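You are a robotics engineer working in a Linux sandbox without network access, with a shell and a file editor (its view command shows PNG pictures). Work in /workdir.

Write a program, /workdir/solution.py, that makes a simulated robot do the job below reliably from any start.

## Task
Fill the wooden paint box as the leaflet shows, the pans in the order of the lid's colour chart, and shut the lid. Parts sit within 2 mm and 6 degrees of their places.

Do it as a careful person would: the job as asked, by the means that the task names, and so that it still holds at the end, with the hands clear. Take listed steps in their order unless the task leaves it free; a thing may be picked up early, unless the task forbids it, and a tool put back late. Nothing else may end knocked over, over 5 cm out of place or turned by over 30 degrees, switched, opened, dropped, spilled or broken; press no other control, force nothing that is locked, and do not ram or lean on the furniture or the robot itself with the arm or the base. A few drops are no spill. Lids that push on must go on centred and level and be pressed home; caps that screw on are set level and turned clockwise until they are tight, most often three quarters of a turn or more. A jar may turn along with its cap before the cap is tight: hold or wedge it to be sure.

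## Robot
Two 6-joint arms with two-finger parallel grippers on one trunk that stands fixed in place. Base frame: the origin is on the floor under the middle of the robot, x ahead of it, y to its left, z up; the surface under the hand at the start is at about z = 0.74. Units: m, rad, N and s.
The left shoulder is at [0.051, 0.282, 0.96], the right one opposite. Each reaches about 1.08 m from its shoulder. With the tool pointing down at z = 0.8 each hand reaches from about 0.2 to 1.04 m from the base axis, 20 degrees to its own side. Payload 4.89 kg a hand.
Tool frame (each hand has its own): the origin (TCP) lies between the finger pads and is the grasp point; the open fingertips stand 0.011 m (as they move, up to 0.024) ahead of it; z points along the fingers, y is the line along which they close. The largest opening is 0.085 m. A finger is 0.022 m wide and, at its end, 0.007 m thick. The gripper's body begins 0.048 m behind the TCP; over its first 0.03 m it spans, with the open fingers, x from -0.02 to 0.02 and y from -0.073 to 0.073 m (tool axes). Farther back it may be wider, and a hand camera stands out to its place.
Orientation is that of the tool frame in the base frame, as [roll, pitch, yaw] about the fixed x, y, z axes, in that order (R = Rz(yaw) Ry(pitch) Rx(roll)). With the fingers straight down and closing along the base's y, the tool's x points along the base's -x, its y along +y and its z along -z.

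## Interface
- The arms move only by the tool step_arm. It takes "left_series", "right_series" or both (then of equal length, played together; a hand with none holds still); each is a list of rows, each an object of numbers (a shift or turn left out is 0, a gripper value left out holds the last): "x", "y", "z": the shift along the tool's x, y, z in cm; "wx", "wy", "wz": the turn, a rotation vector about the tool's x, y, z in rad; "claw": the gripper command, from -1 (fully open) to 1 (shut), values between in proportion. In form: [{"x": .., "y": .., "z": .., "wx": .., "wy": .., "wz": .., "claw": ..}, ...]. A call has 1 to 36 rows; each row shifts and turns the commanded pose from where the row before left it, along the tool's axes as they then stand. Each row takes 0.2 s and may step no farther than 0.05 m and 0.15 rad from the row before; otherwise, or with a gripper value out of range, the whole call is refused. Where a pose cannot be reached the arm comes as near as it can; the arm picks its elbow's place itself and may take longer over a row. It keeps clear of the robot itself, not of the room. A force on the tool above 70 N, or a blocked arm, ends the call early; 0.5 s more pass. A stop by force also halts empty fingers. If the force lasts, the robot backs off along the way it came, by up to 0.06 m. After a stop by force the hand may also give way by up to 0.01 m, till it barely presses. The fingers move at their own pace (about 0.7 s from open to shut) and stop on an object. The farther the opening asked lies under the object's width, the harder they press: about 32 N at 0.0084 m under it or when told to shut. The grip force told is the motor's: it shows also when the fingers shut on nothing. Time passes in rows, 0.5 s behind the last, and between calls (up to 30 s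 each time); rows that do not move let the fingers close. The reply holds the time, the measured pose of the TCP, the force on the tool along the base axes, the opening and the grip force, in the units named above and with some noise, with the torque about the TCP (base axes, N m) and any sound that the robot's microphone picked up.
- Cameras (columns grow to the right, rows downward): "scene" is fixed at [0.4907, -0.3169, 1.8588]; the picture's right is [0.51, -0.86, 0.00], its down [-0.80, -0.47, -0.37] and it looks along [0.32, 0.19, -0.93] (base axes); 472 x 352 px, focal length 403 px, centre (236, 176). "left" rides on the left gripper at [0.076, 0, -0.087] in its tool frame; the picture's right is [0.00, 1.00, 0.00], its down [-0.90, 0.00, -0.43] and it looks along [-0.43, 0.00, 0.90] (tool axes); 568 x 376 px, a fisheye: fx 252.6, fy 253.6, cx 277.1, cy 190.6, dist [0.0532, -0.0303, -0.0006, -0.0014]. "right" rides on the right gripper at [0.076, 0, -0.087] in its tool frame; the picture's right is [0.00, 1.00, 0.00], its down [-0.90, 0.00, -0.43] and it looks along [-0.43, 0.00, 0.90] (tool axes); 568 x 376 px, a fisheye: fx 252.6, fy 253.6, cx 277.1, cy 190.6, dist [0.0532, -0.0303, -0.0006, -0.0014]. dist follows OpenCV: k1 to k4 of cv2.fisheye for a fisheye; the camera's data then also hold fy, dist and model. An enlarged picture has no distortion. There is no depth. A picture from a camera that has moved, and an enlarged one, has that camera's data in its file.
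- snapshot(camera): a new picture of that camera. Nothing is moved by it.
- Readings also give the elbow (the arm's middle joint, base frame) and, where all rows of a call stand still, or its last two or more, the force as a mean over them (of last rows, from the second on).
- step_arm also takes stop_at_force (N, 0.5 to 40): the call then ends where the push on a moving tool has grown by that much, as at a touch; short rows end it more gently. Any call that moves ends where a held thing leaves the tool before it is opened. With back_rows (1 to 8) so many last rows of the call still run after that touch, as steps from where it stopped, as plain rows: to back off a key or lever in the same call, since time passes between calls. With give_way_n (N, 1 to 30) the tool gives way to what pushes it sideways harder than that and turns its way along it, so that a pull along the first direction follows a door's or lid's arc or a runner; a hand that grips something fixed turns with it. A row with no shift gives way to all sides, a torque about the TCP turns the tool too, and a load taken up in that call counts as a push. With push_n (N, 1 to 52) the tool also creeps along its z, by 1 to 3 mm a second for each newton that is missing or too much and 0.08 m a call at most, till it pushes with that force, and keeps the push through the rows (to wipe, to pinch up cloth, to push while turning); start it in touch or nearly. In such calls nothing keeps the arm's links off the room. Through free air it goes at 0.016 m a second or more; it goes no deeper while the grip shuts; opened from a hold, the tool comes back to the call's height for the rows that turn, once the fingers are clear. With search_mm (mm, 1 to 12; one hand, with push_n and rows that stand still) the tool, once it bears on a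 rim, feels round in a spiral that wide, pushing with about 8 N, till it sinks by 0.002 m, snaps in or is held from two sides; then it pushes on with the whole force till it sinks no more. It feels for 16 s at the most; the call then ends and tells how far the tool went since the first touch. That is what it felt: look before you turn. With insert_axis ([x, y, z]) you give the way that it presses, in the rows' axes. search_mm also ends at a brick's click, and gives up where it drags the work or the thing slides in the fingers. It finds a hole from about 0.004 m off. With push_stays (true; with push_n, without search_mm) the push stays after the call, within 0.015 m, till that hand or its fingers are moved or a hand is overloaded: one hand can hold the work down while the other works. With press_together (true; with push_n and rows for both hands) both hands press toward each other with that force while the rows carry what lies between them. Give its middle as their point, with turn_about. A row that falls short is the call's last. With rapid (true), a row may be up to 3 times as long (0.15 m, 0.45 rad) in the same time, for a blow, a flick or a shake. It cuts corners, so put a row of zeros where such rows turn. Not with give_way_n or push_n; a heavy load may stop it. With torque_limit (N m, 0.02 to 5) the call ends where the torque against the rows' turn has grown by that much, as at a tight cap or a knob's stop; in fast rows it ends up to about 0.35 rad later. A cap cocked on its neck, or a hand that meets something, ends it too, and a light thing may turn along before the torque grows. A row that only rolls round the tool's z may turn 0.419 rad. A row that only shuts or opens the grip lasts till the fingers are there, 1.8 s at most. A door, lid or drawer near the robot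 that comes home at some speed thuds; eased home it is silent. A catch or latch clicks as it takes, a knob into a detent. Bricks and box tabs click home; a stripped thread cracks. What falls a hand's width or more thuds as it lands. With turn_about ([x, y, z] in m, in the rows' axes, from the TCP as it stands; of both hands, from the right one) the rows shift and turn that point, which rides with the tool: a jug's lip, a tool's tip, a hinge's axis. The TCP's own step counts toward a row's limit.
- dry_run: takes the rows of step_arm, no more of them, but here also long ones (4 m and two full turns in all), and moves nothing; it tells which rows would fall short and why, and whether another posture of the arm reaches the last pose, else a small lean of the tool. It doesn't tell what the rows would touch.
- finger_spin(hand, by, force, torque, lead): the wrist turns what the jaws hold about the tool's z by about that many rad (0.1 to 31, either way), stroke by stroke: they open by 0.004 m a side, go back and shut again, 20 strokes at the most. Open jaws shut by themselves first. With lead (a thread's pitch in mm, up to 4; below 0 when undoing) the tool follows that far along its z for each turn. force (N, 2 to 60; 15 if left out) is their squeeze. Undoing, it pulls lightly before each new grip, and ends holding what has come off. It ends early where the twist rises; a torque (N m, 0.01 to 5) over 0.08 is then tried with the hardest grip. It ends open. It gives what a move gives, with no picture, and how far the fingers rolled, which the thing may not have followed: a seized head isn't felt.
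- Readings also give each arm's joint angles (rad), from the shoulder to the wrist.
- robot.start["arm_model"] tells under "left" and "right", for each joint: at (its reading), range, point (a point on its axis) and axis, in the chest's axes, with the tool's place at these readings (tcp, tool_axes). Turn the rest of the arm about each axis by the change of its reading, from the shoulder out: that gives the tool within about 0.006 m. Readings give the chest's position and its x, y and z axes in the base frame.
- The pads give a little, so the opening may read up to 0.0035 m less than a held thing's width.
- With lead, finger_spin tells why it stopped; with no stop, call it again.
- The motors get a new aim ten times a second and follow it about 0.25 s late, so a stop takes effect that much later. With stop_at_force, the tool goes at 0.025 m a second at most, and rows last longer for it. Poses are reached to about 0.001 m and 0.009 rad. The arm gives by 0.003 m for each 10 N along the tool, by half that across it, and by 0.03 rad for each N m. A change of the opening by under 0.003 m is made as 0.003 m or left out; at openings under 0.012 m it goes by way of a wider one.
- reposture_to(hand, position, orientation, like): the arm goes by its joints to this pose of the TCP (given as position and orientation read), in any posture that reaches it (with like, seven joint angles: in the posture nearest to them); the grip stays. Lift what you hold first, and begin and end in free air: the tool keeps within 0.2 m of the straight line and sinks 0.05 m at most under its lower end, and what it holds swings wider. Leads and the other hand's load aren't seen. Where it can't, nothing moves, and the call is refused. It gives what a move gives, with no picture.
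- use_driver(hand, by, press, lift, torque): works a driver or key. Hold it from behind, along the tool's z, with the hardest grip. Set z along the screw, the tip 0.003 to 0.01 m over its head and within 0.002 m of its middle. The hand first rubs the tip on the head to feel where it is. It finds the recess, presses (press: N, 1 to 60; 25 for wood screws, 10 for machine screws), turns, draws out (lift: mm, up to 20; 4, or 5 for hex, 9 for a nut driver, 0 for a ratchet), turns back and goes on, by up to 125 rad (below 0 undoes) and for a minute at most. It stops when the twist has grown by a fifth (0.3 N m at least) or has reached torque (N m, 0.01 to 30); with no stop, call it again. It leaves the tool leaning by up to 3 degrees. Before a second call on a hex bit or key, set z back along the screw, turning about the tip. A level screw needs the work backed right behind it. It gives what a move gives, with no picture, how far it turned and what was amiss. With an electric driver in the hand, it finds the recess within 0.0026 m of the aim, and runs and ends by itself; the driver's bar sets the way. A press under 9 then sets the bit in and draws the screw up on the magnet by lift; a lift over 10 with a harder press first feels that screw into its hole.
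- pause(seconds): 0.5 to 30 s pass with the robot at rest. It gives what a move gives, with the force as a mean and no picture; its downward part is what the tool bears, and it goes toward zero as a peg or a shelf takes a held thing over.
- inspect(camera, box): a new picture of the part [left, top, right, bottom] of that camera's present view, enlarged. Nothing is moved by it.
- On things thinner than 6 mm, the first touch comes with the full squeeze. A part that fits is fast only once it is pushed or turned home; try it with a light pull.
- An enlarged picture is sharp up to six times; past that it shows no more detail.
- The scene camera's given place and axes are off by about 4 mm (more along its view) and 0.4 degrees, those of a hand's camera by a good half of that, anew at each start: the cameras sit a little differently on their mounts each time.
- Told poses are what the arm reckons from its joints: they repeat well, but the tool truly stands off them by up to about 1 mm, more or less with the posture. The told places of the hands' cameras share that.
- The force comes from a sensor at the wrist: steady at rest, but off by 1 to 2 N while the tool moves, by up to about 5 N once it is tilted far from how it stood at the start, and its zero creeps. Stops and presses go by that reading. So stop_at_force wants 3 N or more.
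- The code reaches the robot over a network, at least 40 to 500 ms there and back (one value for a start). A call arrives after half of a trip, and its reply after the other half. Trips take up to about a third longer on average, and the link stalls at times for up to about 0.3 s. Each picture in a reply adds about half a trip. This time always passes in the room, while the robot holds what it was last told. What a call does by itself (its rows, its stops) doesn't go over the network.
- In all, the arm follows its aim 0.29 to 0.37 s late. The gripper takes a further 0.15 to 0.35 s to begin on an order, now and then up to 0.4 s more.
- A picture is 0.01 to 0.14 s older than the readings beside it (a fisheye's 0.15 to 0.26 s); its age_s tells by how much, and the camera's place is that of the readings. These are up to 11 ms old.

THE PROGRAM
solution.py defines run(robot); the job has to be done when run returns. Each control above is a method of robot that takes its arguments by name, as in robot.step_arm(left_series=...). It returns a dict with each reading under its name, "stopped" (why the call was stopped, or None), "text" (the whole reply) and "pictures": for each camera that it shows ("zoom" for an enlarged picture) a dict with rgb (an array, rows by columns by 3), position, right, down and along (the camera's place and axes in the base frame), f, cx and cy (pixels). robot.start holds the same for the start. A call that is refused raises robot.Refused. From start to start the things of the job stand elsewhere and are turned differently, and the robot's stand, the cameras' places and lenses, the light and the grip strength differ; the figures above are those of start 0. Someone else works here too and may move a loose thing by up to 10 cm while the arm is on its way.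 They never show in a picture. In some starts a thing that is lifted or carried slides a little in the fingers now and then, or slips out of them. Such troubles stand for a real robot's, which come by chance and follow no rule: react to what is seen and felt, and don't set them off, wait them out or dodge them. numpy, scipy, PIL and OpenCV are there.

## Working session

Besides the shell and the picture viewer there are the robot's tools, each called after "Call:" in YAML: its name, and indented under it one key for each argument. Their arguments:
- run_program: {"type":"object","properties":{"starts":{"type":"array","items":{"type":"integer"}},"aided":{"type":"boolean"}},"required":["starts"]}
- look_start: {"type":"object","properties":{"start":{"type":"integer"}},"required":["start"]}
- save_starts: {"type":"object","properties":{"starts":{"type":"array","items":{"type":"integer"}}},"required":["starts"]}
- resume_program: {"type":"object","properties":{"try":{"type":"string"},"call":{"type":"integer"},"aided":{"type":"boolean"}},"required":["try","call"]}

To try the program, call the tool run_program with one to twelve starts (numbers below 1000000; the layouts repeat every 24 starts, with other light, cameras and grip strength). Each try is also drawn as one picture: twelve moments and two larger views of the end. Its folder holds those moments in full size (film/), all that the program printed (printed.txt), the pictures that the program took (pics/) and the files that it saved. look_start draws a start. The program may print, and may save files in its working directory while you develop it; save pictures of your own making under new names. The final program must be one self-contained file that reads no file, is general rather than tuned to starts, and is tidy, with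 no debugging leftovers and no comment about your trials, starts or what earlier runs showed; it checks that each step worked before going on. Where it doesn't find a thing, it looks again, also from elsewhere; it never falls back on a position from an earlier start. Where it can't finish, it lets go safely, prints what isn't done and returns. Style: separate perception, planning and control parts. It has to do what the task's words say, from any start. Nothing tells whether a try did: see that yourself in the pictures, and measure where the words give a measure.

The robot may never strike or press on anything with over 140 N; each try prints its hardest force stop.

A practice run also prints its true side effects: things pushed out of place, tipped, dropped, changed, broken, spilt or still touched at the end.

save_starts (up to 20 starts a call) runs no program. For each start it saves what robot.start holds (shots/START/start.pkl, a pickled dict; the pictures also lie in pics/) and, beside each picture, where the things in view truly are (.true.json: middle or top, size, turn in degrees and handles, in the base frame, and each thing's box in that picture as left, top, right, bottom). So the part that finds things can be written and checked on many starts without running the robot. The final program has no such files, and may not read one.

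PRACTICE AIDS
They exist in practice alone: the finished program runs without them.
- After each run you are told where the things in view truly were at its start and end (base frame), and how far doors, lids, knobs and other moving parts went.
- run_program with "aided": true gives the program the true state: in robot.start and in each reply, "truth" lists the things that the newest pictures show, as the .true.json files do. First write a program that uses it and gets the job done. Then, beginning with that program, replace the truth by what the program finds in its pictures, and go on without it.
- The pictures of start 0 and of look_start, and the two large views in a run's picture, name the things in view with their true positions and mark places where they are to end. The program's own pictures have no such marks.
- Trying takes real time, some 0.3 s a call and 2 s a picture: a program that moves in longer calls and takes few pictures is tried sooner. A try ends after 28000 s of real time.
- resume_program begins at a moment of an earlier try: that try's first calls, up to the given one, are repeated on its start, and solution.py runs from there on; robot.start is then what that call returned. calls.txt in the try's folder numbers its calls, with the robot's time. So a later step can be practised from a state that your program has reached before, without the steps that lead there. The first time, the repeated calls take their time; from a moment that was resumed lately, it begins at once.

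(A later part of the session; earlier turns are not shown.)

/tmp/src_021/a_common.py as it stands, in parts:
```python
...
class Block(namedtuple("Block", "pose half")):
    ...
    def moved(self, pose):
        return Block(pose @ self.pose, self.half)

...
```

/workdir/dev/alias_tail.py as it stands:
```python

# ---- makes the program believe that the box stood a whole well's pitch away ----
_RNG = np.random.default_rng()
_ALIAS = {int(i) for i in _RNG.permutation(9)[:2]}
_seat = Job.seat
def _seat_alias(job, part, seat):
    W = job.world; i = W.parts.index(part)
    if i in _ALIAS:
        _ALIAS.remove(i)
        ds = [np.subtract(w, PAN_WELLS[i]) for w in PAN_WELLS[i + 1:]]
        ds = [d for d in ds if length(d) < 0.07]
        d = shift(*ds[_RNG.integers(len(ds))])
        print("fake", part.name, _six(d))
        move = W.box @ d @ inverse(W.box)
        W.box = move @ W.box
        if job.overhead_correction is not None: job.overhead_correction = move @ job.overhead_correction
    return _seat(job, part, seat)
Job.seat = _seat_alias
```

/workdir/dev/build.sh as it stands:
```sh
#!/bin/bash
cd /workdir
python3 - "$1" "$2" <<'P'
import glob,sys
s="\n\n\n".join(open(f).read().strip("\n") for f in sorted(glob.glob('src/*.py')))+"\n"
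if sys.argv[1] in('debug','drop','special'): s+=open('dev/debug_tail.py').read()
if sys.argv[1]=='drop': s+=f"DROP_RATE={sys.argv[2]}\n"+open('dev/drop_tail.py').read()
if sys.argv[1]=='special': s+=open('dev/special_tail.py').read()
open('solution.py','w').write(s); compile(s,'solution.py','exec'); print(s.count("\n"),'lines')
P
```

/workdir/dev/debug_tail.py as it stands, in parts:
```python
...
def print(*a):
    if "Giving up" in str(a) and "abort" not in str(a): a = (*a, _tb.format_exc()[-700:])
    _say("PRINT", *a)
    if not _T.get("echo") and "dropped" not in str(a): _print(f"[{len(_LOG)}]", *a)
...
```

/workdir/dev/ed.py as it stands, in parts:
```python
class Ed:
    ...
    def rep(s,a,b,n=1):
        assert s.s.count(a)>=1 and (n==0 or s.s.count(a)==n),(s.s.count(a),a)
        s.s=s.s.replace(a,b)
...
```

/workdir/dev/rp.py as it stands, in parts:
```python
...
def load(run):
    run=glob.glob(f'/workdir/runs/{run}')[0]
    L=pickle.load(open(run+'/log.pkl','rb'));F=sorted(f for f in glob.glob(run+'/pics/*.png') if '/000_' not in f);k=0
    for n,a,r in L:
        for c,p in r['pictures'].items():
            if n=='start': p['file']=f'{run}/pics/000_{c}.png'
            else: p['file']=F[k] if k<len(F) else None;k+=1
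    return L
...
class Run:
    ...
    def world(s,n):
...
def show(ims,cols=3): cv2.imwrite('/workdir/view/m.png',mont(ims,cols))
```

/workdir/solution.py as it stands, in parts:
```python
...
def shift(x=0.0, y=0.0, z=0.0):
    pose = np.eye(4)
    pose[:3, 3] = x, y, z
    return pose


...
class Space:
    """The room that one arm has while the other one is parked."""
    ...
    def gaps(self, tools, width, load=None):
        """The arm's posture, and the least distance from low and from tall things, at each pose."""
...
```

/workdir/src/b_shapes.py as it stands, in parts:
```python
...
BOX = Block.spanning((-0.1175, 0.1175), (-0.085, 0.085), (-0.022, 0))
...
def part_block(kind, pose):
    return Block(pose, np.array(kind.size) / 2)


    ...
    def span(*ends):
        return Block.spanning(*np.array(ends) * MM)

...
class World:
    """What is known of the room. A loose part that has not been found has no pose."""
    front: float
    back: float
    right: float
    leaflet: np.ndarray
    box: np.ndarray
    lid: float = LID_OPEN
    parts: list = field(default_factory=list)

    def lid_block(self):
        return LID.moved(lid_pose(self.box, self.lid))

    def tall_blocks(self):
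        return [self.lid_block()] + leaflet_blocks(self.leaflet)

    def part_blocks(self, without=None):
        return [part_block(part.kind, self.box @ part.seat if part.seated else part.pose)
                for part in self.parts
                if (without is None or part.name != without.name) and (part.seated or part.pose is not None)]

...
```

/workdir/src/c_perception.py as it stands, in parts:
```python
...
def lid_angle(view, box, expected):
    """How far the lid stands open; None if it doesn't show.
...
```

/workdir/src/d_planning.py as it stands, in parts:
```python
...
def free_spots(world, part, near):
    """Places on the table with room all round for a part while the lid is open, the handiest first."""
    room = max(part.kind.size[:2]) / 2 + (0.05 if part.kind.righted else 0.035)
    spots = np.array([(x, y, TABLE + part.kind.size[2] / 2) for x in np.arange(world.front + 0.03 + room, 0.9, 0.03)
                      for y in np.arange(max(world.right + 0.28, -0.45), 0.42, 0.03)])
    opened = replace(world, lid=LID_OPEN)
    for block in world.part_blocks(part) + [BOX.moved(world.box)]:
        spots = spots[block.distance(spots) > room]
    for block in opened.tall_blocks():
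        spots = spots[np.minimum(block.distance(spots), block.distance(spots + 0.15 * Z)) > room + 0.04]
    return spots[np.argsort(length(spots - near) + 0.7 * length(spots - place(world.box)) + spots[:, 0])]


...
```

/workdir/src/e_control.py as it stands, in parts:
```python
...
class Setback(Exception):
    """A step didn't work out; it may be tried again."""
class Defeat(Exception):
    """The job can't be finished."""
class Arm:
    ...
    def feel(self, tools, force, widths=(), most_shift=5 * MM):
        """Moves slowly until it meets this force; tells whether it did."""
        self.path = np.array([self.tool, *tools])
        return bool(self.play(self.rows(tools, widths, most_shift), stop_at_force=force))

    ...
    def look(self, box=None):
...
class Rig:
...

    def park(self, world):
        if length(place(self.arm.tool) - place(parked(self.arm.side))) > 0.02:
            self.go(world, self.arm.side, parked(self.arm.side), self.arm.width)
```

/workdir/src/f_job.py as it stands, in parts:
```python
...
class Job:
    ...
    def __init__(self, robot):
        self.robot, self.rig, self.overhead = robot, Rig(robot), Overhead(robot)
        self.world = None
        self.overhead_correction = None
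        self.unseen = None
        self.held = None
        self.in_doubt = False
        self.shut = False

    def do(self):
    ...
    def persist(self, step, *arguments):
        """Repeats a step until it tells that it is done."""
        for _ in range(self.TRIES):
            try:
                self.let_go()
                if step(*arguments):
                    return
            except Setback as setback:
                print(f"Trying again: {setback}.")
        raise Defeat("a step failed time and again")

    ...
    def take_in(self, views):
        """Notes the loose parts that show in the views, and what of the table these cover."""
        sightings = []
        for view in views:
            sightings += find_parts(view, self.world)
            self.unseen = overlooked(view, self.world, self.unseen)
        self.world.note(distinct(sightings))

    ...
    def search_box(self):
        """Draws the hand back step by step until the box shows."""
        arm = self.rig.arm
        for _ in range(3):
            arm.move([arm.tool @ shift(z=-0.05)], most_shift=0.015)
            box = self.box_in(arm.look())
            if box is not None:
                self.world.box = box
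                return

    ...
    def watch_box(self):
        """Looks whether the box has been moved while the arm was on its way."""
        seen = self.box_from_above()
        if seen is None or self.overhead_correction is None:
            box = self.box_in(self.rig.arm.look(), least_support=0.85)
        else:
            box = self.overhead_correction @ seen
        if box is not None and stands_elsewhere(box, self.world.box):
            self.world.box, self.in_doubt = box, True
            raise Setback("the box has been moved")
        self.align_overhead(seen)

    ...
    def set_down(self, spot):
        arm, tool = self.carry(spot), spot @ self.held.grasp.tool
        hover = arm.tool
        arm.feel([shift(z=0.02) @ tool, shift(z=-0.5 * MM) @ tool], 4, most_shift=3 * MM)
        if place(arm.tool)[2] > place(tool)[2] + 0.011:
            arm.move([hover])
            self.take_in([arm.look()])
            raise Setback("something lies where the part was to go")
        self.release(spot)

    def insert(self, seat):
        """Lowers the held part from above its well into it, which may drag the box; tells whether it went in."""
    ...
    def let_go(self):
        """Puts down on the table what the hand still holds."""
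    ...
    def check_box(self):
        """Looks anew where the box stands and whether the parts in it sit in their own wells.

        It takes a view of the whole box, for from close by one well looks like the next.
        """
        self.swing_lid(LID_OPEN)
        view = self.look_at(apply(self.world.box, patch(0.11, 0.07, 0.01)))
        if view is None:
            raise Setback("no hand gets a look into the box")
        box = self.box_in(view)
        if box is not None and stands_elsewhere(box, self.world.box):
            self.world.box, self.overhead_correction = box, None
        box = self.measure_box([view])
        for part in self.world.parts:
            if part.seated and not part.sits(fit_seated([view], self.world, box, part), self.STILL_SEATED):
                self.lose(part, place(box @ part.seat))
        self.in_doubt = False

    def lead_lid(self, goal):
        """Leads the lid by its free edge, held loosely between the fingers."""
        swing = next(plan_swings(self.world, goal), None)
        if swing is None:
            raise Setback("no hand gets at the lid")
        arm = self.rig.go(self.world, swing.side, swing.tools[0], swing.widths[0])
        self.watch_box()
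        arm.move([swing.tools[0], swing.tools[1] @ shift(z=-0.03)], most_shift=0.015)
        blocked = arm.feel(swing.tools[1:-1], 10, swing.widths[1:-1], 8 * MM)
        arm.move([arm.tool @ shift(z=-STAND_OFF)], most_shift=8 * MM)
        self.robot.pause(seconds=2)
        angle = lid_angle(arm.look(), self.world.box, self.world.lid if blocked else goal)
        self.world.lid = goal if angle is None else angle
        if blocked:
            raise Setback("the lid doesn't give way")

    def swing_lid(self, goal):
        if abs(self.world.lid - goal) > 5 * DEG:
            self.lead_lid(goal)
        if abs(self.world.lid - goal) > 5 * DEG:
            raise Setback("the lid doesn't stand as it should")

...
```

Call:
run_program:
  starts: [2022,2023,2025,2026,132,135,138,142]

```text
start 2022: the program ran to its end; ended at 775 s after 372 calls; force stops 0; side effects: none; picture: runs/030_start2022/film.png
truly, at the start (base frame, m): wooden paint box middle [0.735, -0.062, 0.751], turned 152.0 degrees; large green pan middle [0.933, 0.088, 0.748], turned 66.0 degrees; large red pan middle [0.722, 0.108, 0.748], turned -94.0 degrees; large blue pan middle [0.842, 0.121, 0.748], turned -29.0 degrees; large yellow pan middle [0.886, 0.184, 0.748], turned -153.0 degrees; large black pan middle [0.768, 0.225, 0.748], turned 84.0 degrees; large pink pan middle [0.633, 0.141, 0.748], turned 179.0 degrees; large brown pan middle [0.578, -0.324, 0.748], turned -130.0 degrees; large teal pan middle [0.732, -0.368, 0.748], turned -120.0 degrees; large orange pan middle [0.534, -0.197, 0.748], turned 73.0 degrees; large purple pan middle [0.891, -0.262, 0.748], turned -117.0 degrees; steel water cup middle [0.76, -0.292, 0.751], turned 89.0 degrees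; white wax block middle [0.539, 0.237, 0.747], turned -178.0 degrees; travel brush middle [0.822, -0.301, 0.747], turned 158.0 degrees; paint box lid middle [0.668, -0.19, 0.824], turned to 125.0 degrees (shut 0.0, open 125.0)
truly, at the end (base frame, m): wooden paint box middle [0.736, -0.063, 0.751], turned 154.0 degrees; large green pan middle [0.769, -0.062, 0.763], turned -26.0 degrees; travel brush middle [0.762, -0.006, 0.765], turned 40.0 degrees
truly, parts that move: paint box lid turns from 0 (shut) to 125 (open) degrees: 125 at the start, -0 to 125 on the way, -0 at the end
[72] fake red pan (62.0 0.0 0.0 | 0.0 0.0 0.0)
[76] Trying again: the box isn't where it was.
[85] Trying again: the box has been moved.
[187] Trying again: the brown pan isn't where it was.
[197] fake brown pan (31.0 0.0 0.0 | 0.0 0.0 0.0)
[225] Trying again: the black pan doesn't go into its well.
[315] Trying again: a part slipped out of the fingers.
[373] The box is filled and shut.
cpu 93s sim 775s calls 373

start 2023: the program ran to its end; ended at 857 s after 399 calls; force stops 0; side effects: none; picture: runs/030_start2023/film.png
truly, at the start (base frame, m): wooden paint box middle [0.78, 0.008, 0.751], turned 0.0 degrees; large green pan middle [0.853, -0.129, 0.748], turned -48.0 degrees; large red pan middle [0.771, 0.209, 0.748], turned 36.0 degrees; large blue pan middle [0.829, 0.272, 0.748], turned 40.0 degrees; large yellow pan middle [0.943, -0.009, 0.748], turned -92.0 degrees; large black pan middle [0.933, 0.146, 0.748], turned -103.0 degrees; large pink pan middle [0.576, 0.219, 0.748], turned -101.0 degrees; large brown pan middle [0.623, -0.119, 0.748], turned -91.0 degrees; large teal pan middle [0.696, -0.202, 0.748], turned 144.0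 degrees; large orange pan middle [0.824, -0.334, 0.748], turned 31.0 degrees; large purple pan middle [0.852, -0.439, 0.748], turned -47.0 degrees; steel water cup middle [0.695, -0.34, 0.751], turned -59.0 degrees; white wax block middle [0.847, -0.223, 0.747], turned 10.0 degrees; travel brush middle [0.942, -0.268, 0.747], turned 157.0 degrees; paint box lid middle [0.781, 0.153, 0.824], turned to 125.0 degrees (shut 0.0, open 125.0)
truly, at the end (base frame, m): wooden paint box middle [0.685, -0.045, 0.751], turned -46.0 degrees; large black pan middle [0.625, 0.004, 0.787], turned 0.0 degrees; steel water cup middle [0.695, -0.34, 0.751], turned -59.0 degrees; white wax block middle [0.847, -0.223, 0.747], turned 10.0 degrees; travel brush middle [0.942, -0.268, 0.747], turned 157.0 degrees
truly, parts that move: paint box lid turns from 0 (shut) to 125 (open) degrees: 125 at the start, -0 to 125 on the way, -0 at the end
[98] fake pink pan (31.0 -62.0 0.0 | 0.0 0.0 0.0)
[124] Trying again: the purple pan doesn't go into its well.
[221] fake green pan (31.0 0.0 0.0 | 0.0 0.0 0.0)
[270] Trying again: the lid doesn't give way.
[274] Trying again: the black pan isn't where it was.
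[286] Trying again: the black pan isn't where it was.
[311] Trying again: the box isn't where it was.
[316] Trying again: something lies where the part was to go.
[321] Trying again: something lies where the part was to go.
[326] Trying again: something lies where the part was to go.
[331] Trying again: something lies where the part was to go.
[336] Trying again: something lies where the part was to go.
[341] Trying again: something lies where the part was to go.
[346] Trying again: something lies where the part was to go.
[351] Trying again: something lies where the part was to go.
[356] Trying again: something lies where the part was to go.
[361] Trying again: something lies where the part was to go.
[366] Trying again: something lies where the part was to go.
[371] Trying again: something lies where the part was to go.
[376] Trying again: something lies where the part was to go.
[381] Trying again: something lies where the part was to go.
[386] Trying again: something lies where the part was to go.
[391] Trying again: something lies where the part was to go.
[396] Trying again: something lies where the part was to go.
[396] Giving up: a step failed time and again (Defeat). Traceback (most recent call last):
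  File "solution.py", line 2230, in run
    step()
    ~~~~^^
  File "solution.py", line 1814, in do
    self.persist(self.put_in, parts[:count + 1])
    ~~~~~~~~~~~~^^^^^^^^^^^^^^^^^^^^^^^^^^^^^^^^
  File "solution.py", line 1827, in persist
    raise Defeat("a step failed time and again")
<run_path>.Defeat: a step failed time and again

[400] Not done: the black pan isn't in its place; the wax block isn't in its place; the water cup isn't in its place; the brush isn't in its place; the lid isn't shut.
cpu 179s sim 857s calls 400

start 2025: the program ran to its end; ended at 335 s after 150 calls; force stops 0; side effects: none; picture: runs/030_start2025/film.png
truly, at the start (base frame, m): wooden paint box middle [0.78, -0.019, 0.751], turned -102.0 degrees; large green pan middle [0.786, 0.183, 0.748], turned 175.0 degrees; large red pan middle [0.667, 0.15, 0.748], turned 14.0 degrees; large blue pan middle [0.837, 0.315, 0.748], turned -148.0 degrees; large yellow pan middle [0.603, -0.002, 0.748], turned 128.0 degrees; large black pan middle [0.563, 0.217, 0.748], turned -36.0 degrees; large pink pan middle [0.968, 0.208, 0.748], turned 70.0 degrees; large brown pan middle [0.712, -0.352, 0.748], turned 143.0 degrees; large teal pan middle [0.622, -0.161, 0.748], turned 170.0 degrees; large orange pan middle [0.761, -0.254, 0.748], turned -133.0 degrees; large purple pan middle [0.881, -0.247, 0.748], turned 92.0 degrees; steel water cup middle [0.808, -0.411, 0.751], turned -26.0 degrees; white wax block middle [0.689, 0.299, 0.747], turned 125.0 degrees; travel brush middle [0.809, -0.273, 0.747], turned 152.0 degrees; paint box lid middle [0.921, -0.05, 0.824], turned to 125.0 degrees (shut 0.0, open 125.0)
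truly, at the end (base frame, m): wooden paint box middle [0.78, -0.019, 0.751], turned -102.0 degrees; large green pan middle [0.786, 0.183, 0.748], turned 175.0 degrees; large red pan middle [0.773, 0.013, 0.763], turned 77.0 degrees; large blue pan middle [0.837, 0.315, 0.748], turned -148.0 degrees; large yellow pan middle [0.786, 0.074, 0.763], turned 78.0 degrees; large black pan middle [0.563, 0.217, 0.748], turned -36.0 degrees; large pink pan middle [0.766, -0.018, 0.763], turned 77.0 degrees; large brown pan middle [0.712, -0.352, 0.748], turned 143.0 degrees; large teal pan middle [0.622, -0.161, 0.748], turned 170.0 degrees; large orange pan middle [0.779, 0.043, 0.763], turned -103.0 degrees; large purple pan middle [0.63, 0.004, 0.748], turned 48.0 degrees; steel water cup middle [0.808, -0.411, 0.751], turned -26.0 degrees; white wax block middle [0.689, 0.299, 0.747], turned 125.0 degrees; travel brush middle [0.809, -0.273, 0.747], turned 152.0 degrees
truly, parts that move: paint box lid turns from 0 (shut) to 125 (open) degrees: 125 at the start, 125 to 125 on the way, 125 at the end
[39] fake yellow pan (0.0 -62.0 0.0 | 0.0 0.0 0.0)
[128] fake purple pan (-31.0 -62.0 0.0 | 0.0 0.0 0.0)
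[132] Trying again: the box isn't where it was.
[150] Trying again: the box has been moved.
[150] Trying again: no hand gets a look into the box.
[150] Trying again: no hand gets a look into the box.
[150] Trying again: no hand gets a look into the box.
[150] Trying again: no hand gets a look into the box.
[150] Trying again: no hand gets a look into the box.
[150] Trying again: no hand gets a look into the box.
[150] Trying again: no hand gets a look into the box.
[150] Trying again: no hand gets a look into the box.
[150] Trying again: no hand gets a look into the box.
[150] Trying again: no hand gets a look into the box.
[150] Trying again: no hand gets a look into the box.
[150] Trying again: no hand gets a look into the box.
[150] Trying again: no hand gets a look into the box.
[150] Trying again: no hand gets a look into the box.
[150] Trying again: no hand gets a look into the box.
[150] Trying again: no hand gets a look into the box.
[150] Trying again: no hand gets a look into the box.
[150] Trying again: no hand gets a look into the box.
[150] Trying again: no hand gets a look into the box.
[150] Trying again: no hand gets a look into the box.
[150] Trying again: no hand gets a look into the box.
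[150] Giving up: a step failed time and again (Defeat). Traceback (most recent call last):
  File "solution.py", line 2230, in run
    step()
    ~~~~^^
  File "solution.py", line 1814, in do
    self.persist(self.put_in, parts[:count + 1])
    ~~~~~~~~~~~~^^^^^^^^^^^^^^^^^^^^^^^^^^^^^^^^
  File "solution.py", line 1827, in persist
    raise Defeat("a step failed time and again")
<run_path>.Defeat: a step failed time and again

[151] Not done: the yellow pan isn't in its place; the orange pan isn't in its place; the red pan isn't in its place; the pink pan isn't in its place; the purple pan isn't in its place; the blue pan isn't in its place; the teal pan isn't in its place; the green pan isn't in its place; the brown pan isn't in its place; the black pan isn't in its place; the wax block isn't in its place; the water cup isn't in its place; the brush isn't in its place; the lid isn't shut.
cpu 141s sim 335s calls 151

start 2026: the program ran to its end; ended at 867 s after 414 calls; force stops 0; side effects: none; picture: runs/030_start2026/film.png
truly, at the start (base frame, m): wooden paint box middle [0.913, 0.057, 0.751], turned -9.0 degrees; large green pan middle [0.712, -0.035, 0.748], turned 154.0 degrees; large red pan middle [0.689, 0.173, 0.748], turned -52.0 degrees; large yellow pan middle [0.564, 0.052, 0.748], turned -136.0 degrees; large black pan middle [0.8, 0.256, 0.748], turned -132.0 degrees; large pink pan middle [0.675, 0.261, 0.748], turned -159.0 degrees; large brown pan middle [0.755, -0.275, 0.748], turned -84.0 degrees; large teal pan middle [0.579, -0.035, 0.748], turned 120.0 degrees; large orange pan middle [0.616, -0.214, 0.748], turned -151.0 degrees; large purple pan middle [0.634, 0.022, 0.748], turned -108.0 degrees; steel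 water cup middle [0.75, -0.143, 0.751], turned 148.0 degrees; white wax block middle [0.61, -0.092, 0.747], turned -10.0 degrees; travel brush middle [0.848, -0.184, 0.747], turned 137.0 degrees; paint box lid middle [0.936, 0.199, 0.824], turned to 125.0 degrees (shut 0.0, open 125.0)
truly, at the end (base frame, m): wooden paint box middle [0.904, 0.063, 0.751], turned -13.0 degrees; large green pan middle [0.872, 0.056, 0.763], turned 167.0 degrees; large red pan middle [0.885, 0.116, 0.763], turned -13.0 degrees; large blue pan middle [0.811, 0.069, 0.763], turned 167.0 degrees; large yellow pan middle [0.825, 0.129, 0.763], turned 167.0 degrees; large black pan middle [0.933, 0.042, 0.763], turned 168.0 degrees; large pink pan middle [0.915, 0.109, 0.763], turned 167.0 degrees; large brown pan middle [0.902, 0.049, 0.763], turned -13.0 degrees; large teal pan middle [0.841, 0.063, 0.763], turned 167.0 degrees; large orange pan middle [0.855, 0.123, 0.763], turned 167.0 degrees; large purple pan middle [0.946, 0.102, 0.763], turned -12.0 degrees; steel water cup middle [0.995, 0.09, 0.761], turned 166.0 degrees; white wax block middle [0.982, 0.031, 0.764], turned -13.0 degrees; travel brush middle [0.89, 0.002, 0.765], turned -127.0 degrees
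truly, parts that move: paint box lid turns from 0 (shut) to 125 (open) degrees: 125 at the start, -0 to 125 on the way, -0 at the end
[97] fake red pan (31.0 0.0 0.0 | 0.0 0.0 0.0)
[138] Trying again: the purple pan doesn't go into its well.
[263] fake brown pan (31.0 0.0 0.0 | 0.0 0.0 0.0)
[263] Trying again: the right arm has no clear way.
[287] Trying again: the box has been moved.
[378] Trying again: the brush isn't where it was.
[415] The box is filled and shut.
cpu 108s sim 867s calls 415

start 132: the program ran to its end; ended at 812 s after 367 calls; force stops 0; side effects: none; picture: runs/030_start132/film.png
truly, at the start (base frame, m): wooden paint box middle [0.784, -0.016, 0.751], turned -88.0 degrees; large green pan middle [0.578, 0.062, 0.748], turned 97.0 degrees; large red pan middle [0.941, 0.055, 0.748], turned 150.0 degrees; large blue pan middle [0.851, 0.161, 0.748], turned 74.0 degrees; large yellow pan middle [0.753, 0.301, 0.748], turned 55.0 degrees; large black pan middle [0.621, 0.289, 0.748], turned -132.0 degrees; large pink pan middle [0.826, 0.327, 0.748], turned -30.0 degrees; large brown pan middle [0.696, -0.174, 0.748], turned 0.0 degrees; large teal pan middle [0.602, -0.259, 0.748], turned -149.0 degrees; large orange pan middle [0.654, 0.086, 0.748], turned 119.0 degrees; large purple pan middle [0.565, -0.101, 0.748], turned 78.0 degrees; steel water cup middle [0.721, -0.438, 0.751], turned 26.0 degrees; white wax block middle [0.888, 0.265, 0.747], turned -62.0 degrees; travel brush middle [0.84, -0.299, 0.747], turned 147.0 degrees
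truly, at the end (base frame, m): wooden paint box middle [0.774, -0.023, 0.751], turned -89.0 degrees; large green pan middle [0.759, 0.006, 0.763], turned 91.0 degrees; large red pan middle [0.821, 0.008, 0.763], turned 91.0 degrees; large blue pan middle [0.758, 0.068, 0.763], turned -89.0 degrees; large yellow pan middle [0.82, 0.07, 0.763], turned -88.0 degrees; large black pan middle [0.761, -0.055, 0.763], turned 91.0 degrees; large pink pan middle [0.822, -0.023, 0.763], turned -89.0 degrees; large brown pan middle [0.76, -0.024, 0.763], turned 91.0 degrees; large teal pan middle [0.759, 0.037, 0.763], turned -89.0 degrees; large orange pan middle [0.821, 0.039, 0.763], turned -89.0 degrees; large purple pan middle [0.823, -0.054, 0.763], turned 91.0 degrees; steel water cup middle [0.822, -0.105, 0.761], turned 60.0 degrees; white wax block middle [0.762, -0.107, 0.764], turned -89.0 degrees; travel brush middle [0.712, -0.024, 0.765], turned 158.0 degrees
truly, parts that move: paint box lid turns from 0 (shut) to 125 (open) degrees: 125 at the start, -0 to 125 on the way, -0 at the end
[90] fake orange pan (31.0 -62.0 0.0 | 0.0 0.0 0.0)
[94] Trying again: the box isn't where it was.
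[103] Trying again: the box has been moved.
[227] fake brown pan (31.0 0.0 0.0 | 0.0 0.0 0.0)
[254] Trying again: the black pan doesn't go into its well.
[368] The box is filled and shut.
cpu 91s sim 812s calls 368

start 135: the program ran to its end; ended at 933 s after 405 calls; force stops 0; side effects: none; picture: runs/030_start135/film.png
truly, at the start (base frame, m): wooden paint box middle [0.699, -0.112, 0.751], turned 13.0 degrees; large green pan middle [0.986, -0.009, 0.748], turned 137.0 degrees; large red pan middle [0.909, -0.085, 0.748], turned -54.0 degrees; large blue pan middle [0.909, 0.09, 0.748], turned 86.0 degrees; large yellow pan middle [0.604, 0.156, 0.748], turned 102.0 degrees; large black pan middle [0.75, 0.041, 0.748], turned -40.0 degrees; large pink pan middle [0.781, 0.139, 0.748], turned -49.0 degrees; large brown pan middle [0.793, -0.411, 0.748], turned -20.0 degrees; large teal pan middle [0.88, -0.574, 0.748], turned -109.0 degrees; large orange pan middle [0.601, -0.428, 0.748], turned -94.0 degrees; large purple pan middle [0.854, -0.287, 0.748], turned -116.0 degrees; steel water cup middle [0.76, -0.305, 0.751], turned 170.0 degrees; white wax block middle [0.594, 0.075, 0.747], turned -51.0 degrees; travel brush middle [0.843, -0.416, 0.747], turned 152.0 degrees; paint box lid middle [0.667, 0.029, 0.824], turned to 125.0 degrees (shut 0.0, open 125.0)
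truly, at the end (base frame, m): wooden paint box middle [0.694, -0.113, 0.751], turned 12.0 degrees; large green pan middle [0.668, -0.132, 0.763], turned -167.0 degrees; large red pan middle [0.655, -0.072, 0.763], turned 13.0 degrees; large blue pan middle [0.607, -0.146, 0.763], turned -168.0 degrees; large yellow pan middle [0.595, -0.085, 0.763], turned -168.0 degrees; large black pan middle [0.728, -0.12, 0.763], turned 13.0 degrees; large pink pan middle [0.685, -0.066, 0.763], turned 12.0 degrees; large brown pan middle [0.698, -0.126, 0.763], turned 12.0 degrees; large teal pan middle [0.638, -0.139, 0.763], turned 13.0 degrees; large orange pan middle [0.624, -0.078, 0.763], turned 12.0 degrees; large purple pan middle [0.715, -0.059, 0.763], turned -168.0 degrees; steel water cup middle [0.766, -0.05, 0.761], turned -102.0 degrees; travel brush middle [0.708, -0.174, 0.765], turned -102.0 degrees
truly, parts that move: paint box lid turns from 0 (shut) to 125 (open) degrees: 125 at the start, -0 to 125 on the way, -0 at the end
[85] fake orange pan (31.0 -62.0 0.0 | 0.0 0.0 0.0)
[89] Trying again: the box isn't where it was.
[98] Trying again: the box has been moved.
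[219] fake green pan (31.0 0.0 0.0 | 0.0 0.0 0.0)
[261] Trying again: the black pan doesn't go into its well.
[276] Trying again: no hand gets at the green pan.
[406] The box is filled and shut.
cpu 200s sim 933s calls 406

start 138: the program ran to its end; ended at 1483 s after 653 calls; force stops 0; side effects: none; picture: runs/030_start138/film.png
truly, at the start (base frame, m): wooden paint box middle [0.795, 0.032, 0.751], turned -7.0 degrees; large green pan middle [0.584, 0.076, 0.748], turned -10.0 degrees; large red pan middle [0.761, 0.202, 0.748], turned 129.0 degrees; large blue pan middle [1.004, 0.222, 0.748], turned -40.0 degrees; large yellow pan middle [0.693, 0.28, 0.748], turned -167.0 degrees; large black pan middle [0.92, 0.24, 0.748], turned 49.0 degrees; large pink pan middle [0.761, 0.277, 0.748], turned -140.0 degrees; large brown pan middle [0.613, -0.148, 0.748], turned -155.0 degrees; large teal pan middle [0.588, -0.033, 0.748], turned 139.0 degrees; large orange pan middle [0.725, -0.298, 0.748], turned 102.0 degrees; large purple pan middle [0.627, -0.251, 0.748], turned 169.0 degrees; steel water cup middle [0.887, -0.309, 0.751], turned 78.0 degrees; white wax block middle [0.879, 0.171, 0.747], turned -113.0 degrees; travel brush middle [0.771, -0.166, 0.747], turned 131.0 degrees; paint box lid middle [0.813, 0.176, 0.824], turned to 125.0 degrees (shut 0.0, open 125.0)
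truly, at the end (base frame, m): wooden paint box middle [0.792, 0.032, 0.751], turned -8.0 degrees; large green pan middle [0.76, 0.022, 0.763], turned -7.0 degrees; large blue pan middle [0.699, 0.03, 0.763], turned -8.0 degrees; large black pan middle [0.822, 0.014, 0.763], turned -8.0 degrees; large brown pan middle [0.791, 0.018, 0.763], turned 173.0 degrees; large teal pan middle [0.73, 0.026, 0.763], turned 172.0 degrees; large purple pan middle [0.83, 0.076, 0.763], turned 172.0 degrees; white wax block middle [0.873, 0.007, 0.764], turned -8.0 degrees; travel brush middle [0.783, -0.03, 0.765], turned -122.0 degrees
truly, parts that move: paint box lid turns from 0 (shut) to 125 (open) degrees: 125 at the start, -0 to 125 on the way, -0 at the end
[93] fake orange pan (31.0 0.0 0.0 | 0.0 0.0 0.0)
[152] Trying again: the purple pan doesn't go into its well.
[202] Trying again: the fingers met something at the red pan.
[218] Trying again: the fingers met something at the red pan.
[337] fake green pan (31.0 0.0 0.0 | 0.0 0.0 0.0)
[381] Trying again: the fingers met something at the black pan.
[391] Trying again: the fingers met something at the black pan.
[419] Trying again: the fingers met something at the black pan.
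[429] Trying again: the fingers met something at the black pan.
[442] Trying again: the fingers met something at the black pan.
[484] Trying again: the black pan doesn't go into its well.
[654] The box is filled and shut.
cpu 354s sim 1483s calls 654

start 142: the program ran to its end; ended at 846 s after 431 calls; force stops 0; side effects: none; picture: runs/030_start142/film.png
truly, at the start (base frame, m): wooden paint box middle [0.732, -0.038, 0.751], turned -16.0 degrees; large green pan middle [0.534, -0.133, 0.748], turned 104.0 degrees; large red pan middle [0.702, 0.172, 0.748], turned -35.0 degrees; large blue pan middle [0.916, 0.085, 0.748], turned 40.0 degrees; large yellow pan middle [0.871, 0.238, 0.748], turned -12.0 degrees; large black pan middle [0.8, 0.131, 0.748], turned 96.0 degrees; large pink pan middle [0.98, 0.127, 0.748], turned 61.0 degrees; large brown pan middle [0.764, -0.457, 0.748], turned -75.0 degrees; large teal pan middle [0.591, -0.326, 0.748], turned 50.0 degrees; large orange pan middle [0.635, -0.214, 0.748], turned -142.0 degrees; large purple pan middle [0.908, -0.031, 0.748], turned -57.0 degrees; steel water cup middle [0.721, -0.395, 0.751], turned -166.0 degrees; white wax block middle [0.816, -0.242, 0.747], turned -94.0 degrees; travel brush middle [0.718, -0.265, 0.747], turned 141.0 degrees; paint box lid middle [0.772, 0.101, 0.824], turned to 125.0 degrees (shut 0.0, open 125.0)
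truly, at the end (base frame, m): wooden paint box middle [0.729, -0.037, 0.751], turned -15.0 degrees; large green pan middle [0.697, -0.042, 0.763], turned -15.0 degrees; large red pan middle [0.713, 0.018, 0.763], turned -15.0 degrees; large blue pan middle [0.637, -0.026, 0.763], turned -15.0 degrees; large yellow pan middle [0.653, 0.034, 0.763], turned -15.0 degrees; large black pan middle [0.756, -0.059, 0.763], turned 165.0 degrees; large pink pan middle [0.743, 0.01, 0.763], turned -15.0 degrees; large brown pan middle [0.727, -0.05, 0.763], turned -16.0 degrees; large teal pan middle [0.667, -0.034, 0.763], turned -15.0 degrees; large orange pan middle [0.683, 0.026, 0.763], turned 165.0 degrees; large purple pan middle [0.772, 0.002, 0.763], turned 165.0 degrees; steel water cup middle [0.821, -0.014, 0.761], turned -91.0 degrees; white wax block middle [0.805, -0.072, 0.764], turned 165.0 degrees; travel brush middle [0.714, -0.096, 0.765], turned -130.0 degrees
truly, parts that move: paint box lid turns from 0 (shut) to 125 (open) degrees: 125 at the start, -0 to 125 on the way, -0 at the end
[154] fake pink pan (-31.0 -62.0 0.0 | 0.0 0.0 0.0)
[158] Trying again: the box isn't where it was.
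[239] Trying again: the box has been moved.
[269] fake brown pan (31.0 0.0 0.0 | 0.0 0.0 0.0)
[313] Trying again: the black pan doesn't go into its well.
[432] The box is filled and shut.
cpu 106s sim 846s calls 432
```

```bash
cd /workdir; t(){ echo "== $1"; awk -v a=$2 -v b=$3 '{n=substr($1,2)+0; if(n>=a&&n<=b)print}' runs/030_start$1/trace.txt | cut -c1-130; }; t 2023 258 322 | grep -v -e fit_seated -e fit_held -e HOVER -e distinct;  t 2025 39 150 | grep -v -e fit_held -e HOVER -e distinct -e RELEASE -e PICK | tail -24
```

```text
== 2023
[259 573s] find_box 783.1,0.4,762.0@-0.4
[261 583s] RELEASE off (-0.4 -0.1 -0.2 | -0.2 -0.1 -0.1) w 37.8 F [-0.7 -0.5  1.9]
[263 587s] LEAD_LID 86 -> 125
[265 593s] find_box 782.9,0.4,762.0@-0.5
[267 598s] STOP row 5 (left hand): the force on the tool changed by as much
[270 603s] lid_angle None sup 0.39 0.40 max 0.41
[270 603s] PRINT Trying again: the lid doesn't give way.
[272 606s] find_box False
[273 606s] find_box False
[274 606s] PRINT Trying again: the black pan isn't where it was.
[274 606s] SEARCH black pan [0.626 0.004 0.748]
[277 615s] heard: click
[282 624s] find_fallen sup 0.38 0.50 max 0.58 [26. 38. 16.] q0.91 576.8,30.1,752.8@132.7 tilt 27
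[282 624s] search 576.8,30.1,752.8@132.7
[284 661s] find_box False
[285 661s] find_box False
[286 661s] PRINT Trying again: the black pan isn't where it was.
[286 661s] SEARCH black pan [0.577 0.03  0.753]
[292 674s] find_fallen sup 0.92 0.40 max 0.92 [26. 38. 16.] q0.92 575.4,31.3,748.0@133.8 tilt 0
[292 674s] search 575.4,31.3,748.0@133.8
[295 713s] find_box False
[296 713s] find_box False
[297 713s] PICK black pan right tilt 0 w38 o50 
[302 722s] find_box False
[303 722s] find_box False
[305 727s] fit_box sup 0.01 0.01 None
[305 727s] SEARCH_BOX PRINT
[307 730s] find_box False
[309 732s] find_box False
[311 735s] find_box False
[311 735s] PRINT Trying again: the box isn't where it was.
[314 743s] STOP row 2 (right hand): the force on the tool changed by as muc
[316 744s] PRINT Trying again: something lies where the part was to go.
[319 750s] STOP row 2 (right hand): the force on the tool changed by as muc
[321 751s] PRINT Trying again: something lies where the part was to go.
[150 301s] find_box 777.5,-19.0,762.0@-102.2
[150 301s] PRINT Trying again: the box has been moved.
[150 301s] PRINT Trying again: no hand gets a look into the box.
[150 301s] PRINT Trying again: no hand gets a look into the box.
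[150 301s] PRINT Trying again: no hand gets a look into the box.
[150 301s] PRINT Trying again: no hand gets a look into the box.
[150 301s] PRINT Trying again: no hand gets a look into the box.
[150 301s] PRINT Trying again: no hand gets a look into the box.
[150 301s] PRINT Trying again: no hand gets a look into the box.
[150 301s] PRINT Trying again: no hand gets a look into the box.
[150 301s] PRINT Trying again: no hand gets a look into the box.
[150 301s] PRINT Trying again: no hand gets a look into the box.
[150 301s] PRINT Trying again: no hand gets a look into the box.
[150 301s] PRINT Trying again: no hand gets a look into the box.
[150 301s] PRINT Trying again: no hand gets a look into the box.
[150 301s] PRINT Trying again: no hand gets a look into the box.
[150 301s] PRINT Trying again: no hand gets a look into the box.
[150 301s] PRINT Trying again: no hand gets a look into the box.
[150 301s] PRINT Trying again: no hand gets a look into the box.
[150 301s] PRINT Trying again: no hand gets a look into the box.
[150 301s] PRINT Trying again: no hand gets a look into the box.
[150 301s] PRINT Trying again: no hand gets a look into the box.
[150 301s] PRINT Trying again: no hand gets a look into the box.
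[150 301s] PRINT Giving up: a step failed time and again (Defeat). Traceback (most recent call last):
```

```bash
cd /workdir; t(){ echo "== $1"; awk -v a=$2 -v b=$3 '{n=substr($1,2)+0; if(n>=a&&n<=b)print}' runs/030_start$1/trace.txt | cut -c1-130; }; t 2023 228 258 | grep -v -e fit_seated -e fit_held -e HOVER -e distinct;  t 2025 126 149 | grep -v -e fit_held -e HOVER -e distinct; cat > dev/t19.py <<'P'
import sys,re; sys.path.insert(0,'/workdir/dev')
from rp import *
L=load('030_start2023');ims=[]
for n in (265,270,272,273,274,278,284,295):
    for c,p in L[n-1][2]['pictures'].items(): ims.append(cv2.resize(cv2.imread(p['file']),(470,352)))
show(ims,4)
P
python dev/t19.py
```

```text
== 2023
[228 504s] fit_box sup 0.79 0.79 (0.0 -0.4 -0.6 | 0.1 0.0 0.0) 814.6,9.5,761.4@0.1
[231 514s] find_box 783.1,0.6,762.0@-0.5
[232 514s] PICK brown pan left tilt 0 w38 o50 
[237 523s] find_box 783.1,0.6,762.0@-0.5
[239 528s] fit_box sup 0.70 0.70 (-0.3 0.2 -1.0 | 0.0 0.0 0.0) 814.4,9.6,761.0@0.2
[241 533s] RELEASE off (0.8 -0.0 0.1 | -0.2 -0.2 0.1) w 37.8 F [-0.3 -0.8  1.1]
[244 536s] fit_box sup 0.67 0.67 (-0.3 0.2 -0.9 | 0.0 0.0 -0.0) 814.3,9.8,761.1@0.2
[244 536s] LEAD_LID 125 -> 82
[246 543s] find_box 783.2,0.6,762.0@-0.4
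[251 558s] lid_angle 86.43412438843613 sup 0.39 0.40 max 0.61
[253 564s] find_box 783.0,0.4,762.0@-0.5
[254 564s] PICK black pan left tilt 20 w38 o50 fetch
== 2025
[128 248s] find_box 777.5,-18.9,762.0@-102.2
[128 248s] PRINT fake purple pan (-31.0 -62.0 0.0 | 0.0 0.0 0.0)
[130 254s] fit_box sup 0.15 0.15 None
[130 254s] SEARCH_BOX PRINT
[132 257s] find_box 779.9,-20.1,762.0@-102.5
[132 257s] PRINT Trying again: the box isn't where it was.
[135 264s] RELEASE off (0.1 -0.2 -0.4 | 0.1 -0.3 -0.3) w 38.1 F [-0.3  0.3  1.3]
[139 270s] find_box 780.4,-20.3,762.0@-102.5
[139 270s] fit_box sup 0.64 0.64 (0.2 0.6 -0.2 | -0.0 -0.0 -0.1) 780.4,-20.4,761.8@-102.5
[139 270s] fit_seated yellow pan False sup 0.55 (1.6 -4.2 -0.0 | 0.0 0.0 -0.3)
[139 270s] fit_seated orange pan False sup 0.59 (0.4 0.9 0.0 | 0.0 0.0 0.7)
[139 270s] fit_seated red pan False sup 0.68 (-1.0 0.6 0.0 | -0.0 0.0 0.2)
[139 270s] fit_seated pink pan False sup 0.65 (2.6 0.4 0.0 | 0.0 0.0 -0.2)
[139 270s] SEARCH yellow pan [0.847 0.059 0.763]
[147 291s] find_fallen sup 0.98 0.98 max 0.98 [26. 38. 16.] q0.98 785.7,73.7,761.8@77.7 tilt 0
[147 291s] search 785.7,73.7,761.8@77.7
```

View /workdir/view/m.png

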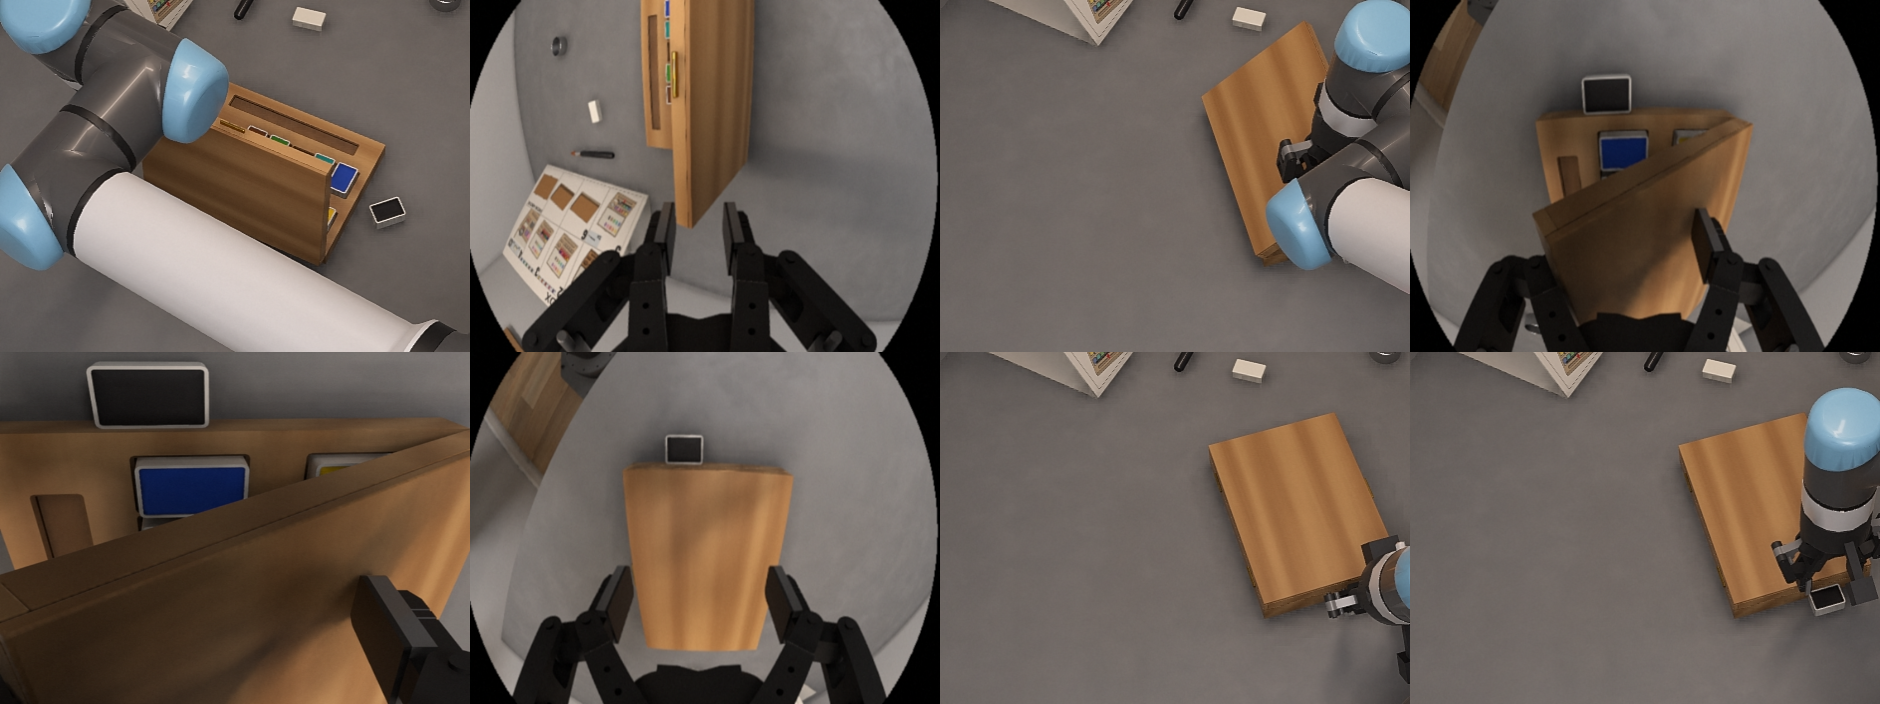

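```bash
cd /workdir; grep -h lid_angle runs/0[12]*/trace.txt | grep -c .; grep lid_angle runs/0[12]*/trace.txt | grep None | cut -c1-100; python - <<'P'
import sys; sys.path.insert(0,'dev')
from ed import Ed
with Ed('src/f_job.py') as e:
    e.span('''        angle = lid_angle(arm.look()''','''    def swing_lid''','''        expected = self.world.lid if blocked else goal
        angle = lid_angle(arm.look(), self.world.box, expected)
        self.world.lid = expected if angle is None else angle
        if blocked:
            raise Setback("the lid doesn't give way")

''')
    e.rep('''            self.world.box, self.overhead_correction = box, None
''','''            self.world.box = box
''')
    e.rep('''        self.in_doubt = False

    def lead_lid''','''        self.in_doubt, self.overhead_correction = False, None

    def lead_lid''')
    e.rep('''            self.take_in([arm.look()])
''','''            self.take_in([arm.look()])
            self.world.taken_spots.append(part_block(self.held.part.kind, spot))
''')
    e.span('''        """Repeats a step until it tells that it is done."""''','''        raise Defeat("a step failed''','''        """Repeats a step until it tells that it is done. A hand that couldn't even set out is drawn back."""
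        for _ in range(self.TRIES):
            path = self.rig.arm.path
            try:
                self.let_go()
                if step(*arguments):
                    return
            except Setback as setback:
                print(f"Trying again: {setback}.")
                stuck = self.rig.arm.path is path
''')
    e.rep('''        for _ in range(self.TRIES):
            path = self.rig.arm.path
            try:
''','''        stuck = False
        for _ in range(self.TRIES):
            path = self.rig.arm.path
            try:
                if stuck:
                    self.rig.arm.draw_back()
''')
with Ed('src/b_shapes.py') as e:
    e.rep('''    parts: list = field(default_factory=list)

    def lid_block''','''    parts: list = field(default_factory=list)
    taken_spots: list = field(default_factory=list)

    def lid_block''')
with Ed('src/d_planning.py') as e:
    e.rep('''    for block in world.part_blocks(part) + [BOX.moved(world.box)]:
        spots''','''    for block in world.part_blocks(part) + world.taken_spots + [BOX.moved(world.box)]:
        spots''')
P
sed -n 28,52p src/f_job.py
```

```text
178
        self.persist(self.complete)
        self.persist(self.shut_lid)

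    def persist(self, step, *arguments):
        """Repeats a step until it tells that it is done. A hand that couldn't even set out is drawn back."""
        stuck = False
        for _ in range(self.TRIES):
            path = self.rig.arm.path
            try:
                if stuck:
                    self.rig.arm.draw_back()
                self.let_go()
                if step(*arguments):
                    return
            except Setback as setback:
                print(f"Trying again: {setback}.")
                stuck = self.rig.arm.path is path
        raise Defeat("a step failed time and again")

    def withdraw(self):
        """Takes the hands clear; what is still held is first lowered onto whatever is below."""
        arm = self.rig.arm
        if self.held:
            arm.feel([shift(z=TABLE - place(arm.tool)[2]) @ arm.tool], 4)
            self.release(None)
```

```bash
cd /workdir; python - <<'P'
import sys; sys.path.insert(0,'dev')
from ed import Ed
with Ed('src/f_job.py') as e:
    e.span('''        """Repeats a step until it tells''','''        raise Defeat("a step failed''','''        """Repeats a step until it tells that it is done."""
        for _ in range(self.TRIES):
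            try:
                self.let_go()
                if step(*arguments):
                    return
            except Setback as setback:
                print(f"Trying again: {setback}.")
''')
    e.rep('''            self.world.box, self.in_doubt = box, True
''','''            self.world.box, self.in_doubt = box, True
            self.rig.come_free(self.world)
''')
with Ed('src/e_control.py') as e:
    e.rep('''    def park(self, world):''','''    def come_free(self, world):
        """Draws the hand back while it has no room, as when the lid has been moved up to it."""
        for _ in range(4):
            _, _, tall = Space(world, self.arm.side).gaps(self.arm.tool[None], self.arm.width)
            if tall[0] > 0 or self.arm.feel([self.arm.tool @ shift(z=-0.05)], 5):
                return

    def park(self, world):''')
P
sed -i '/overhead_correction/d' dev/alias_tail.py; dev/build.sh debug; cat dev/alias_tail.py >> solution.py
```

```text
2336 lines
```

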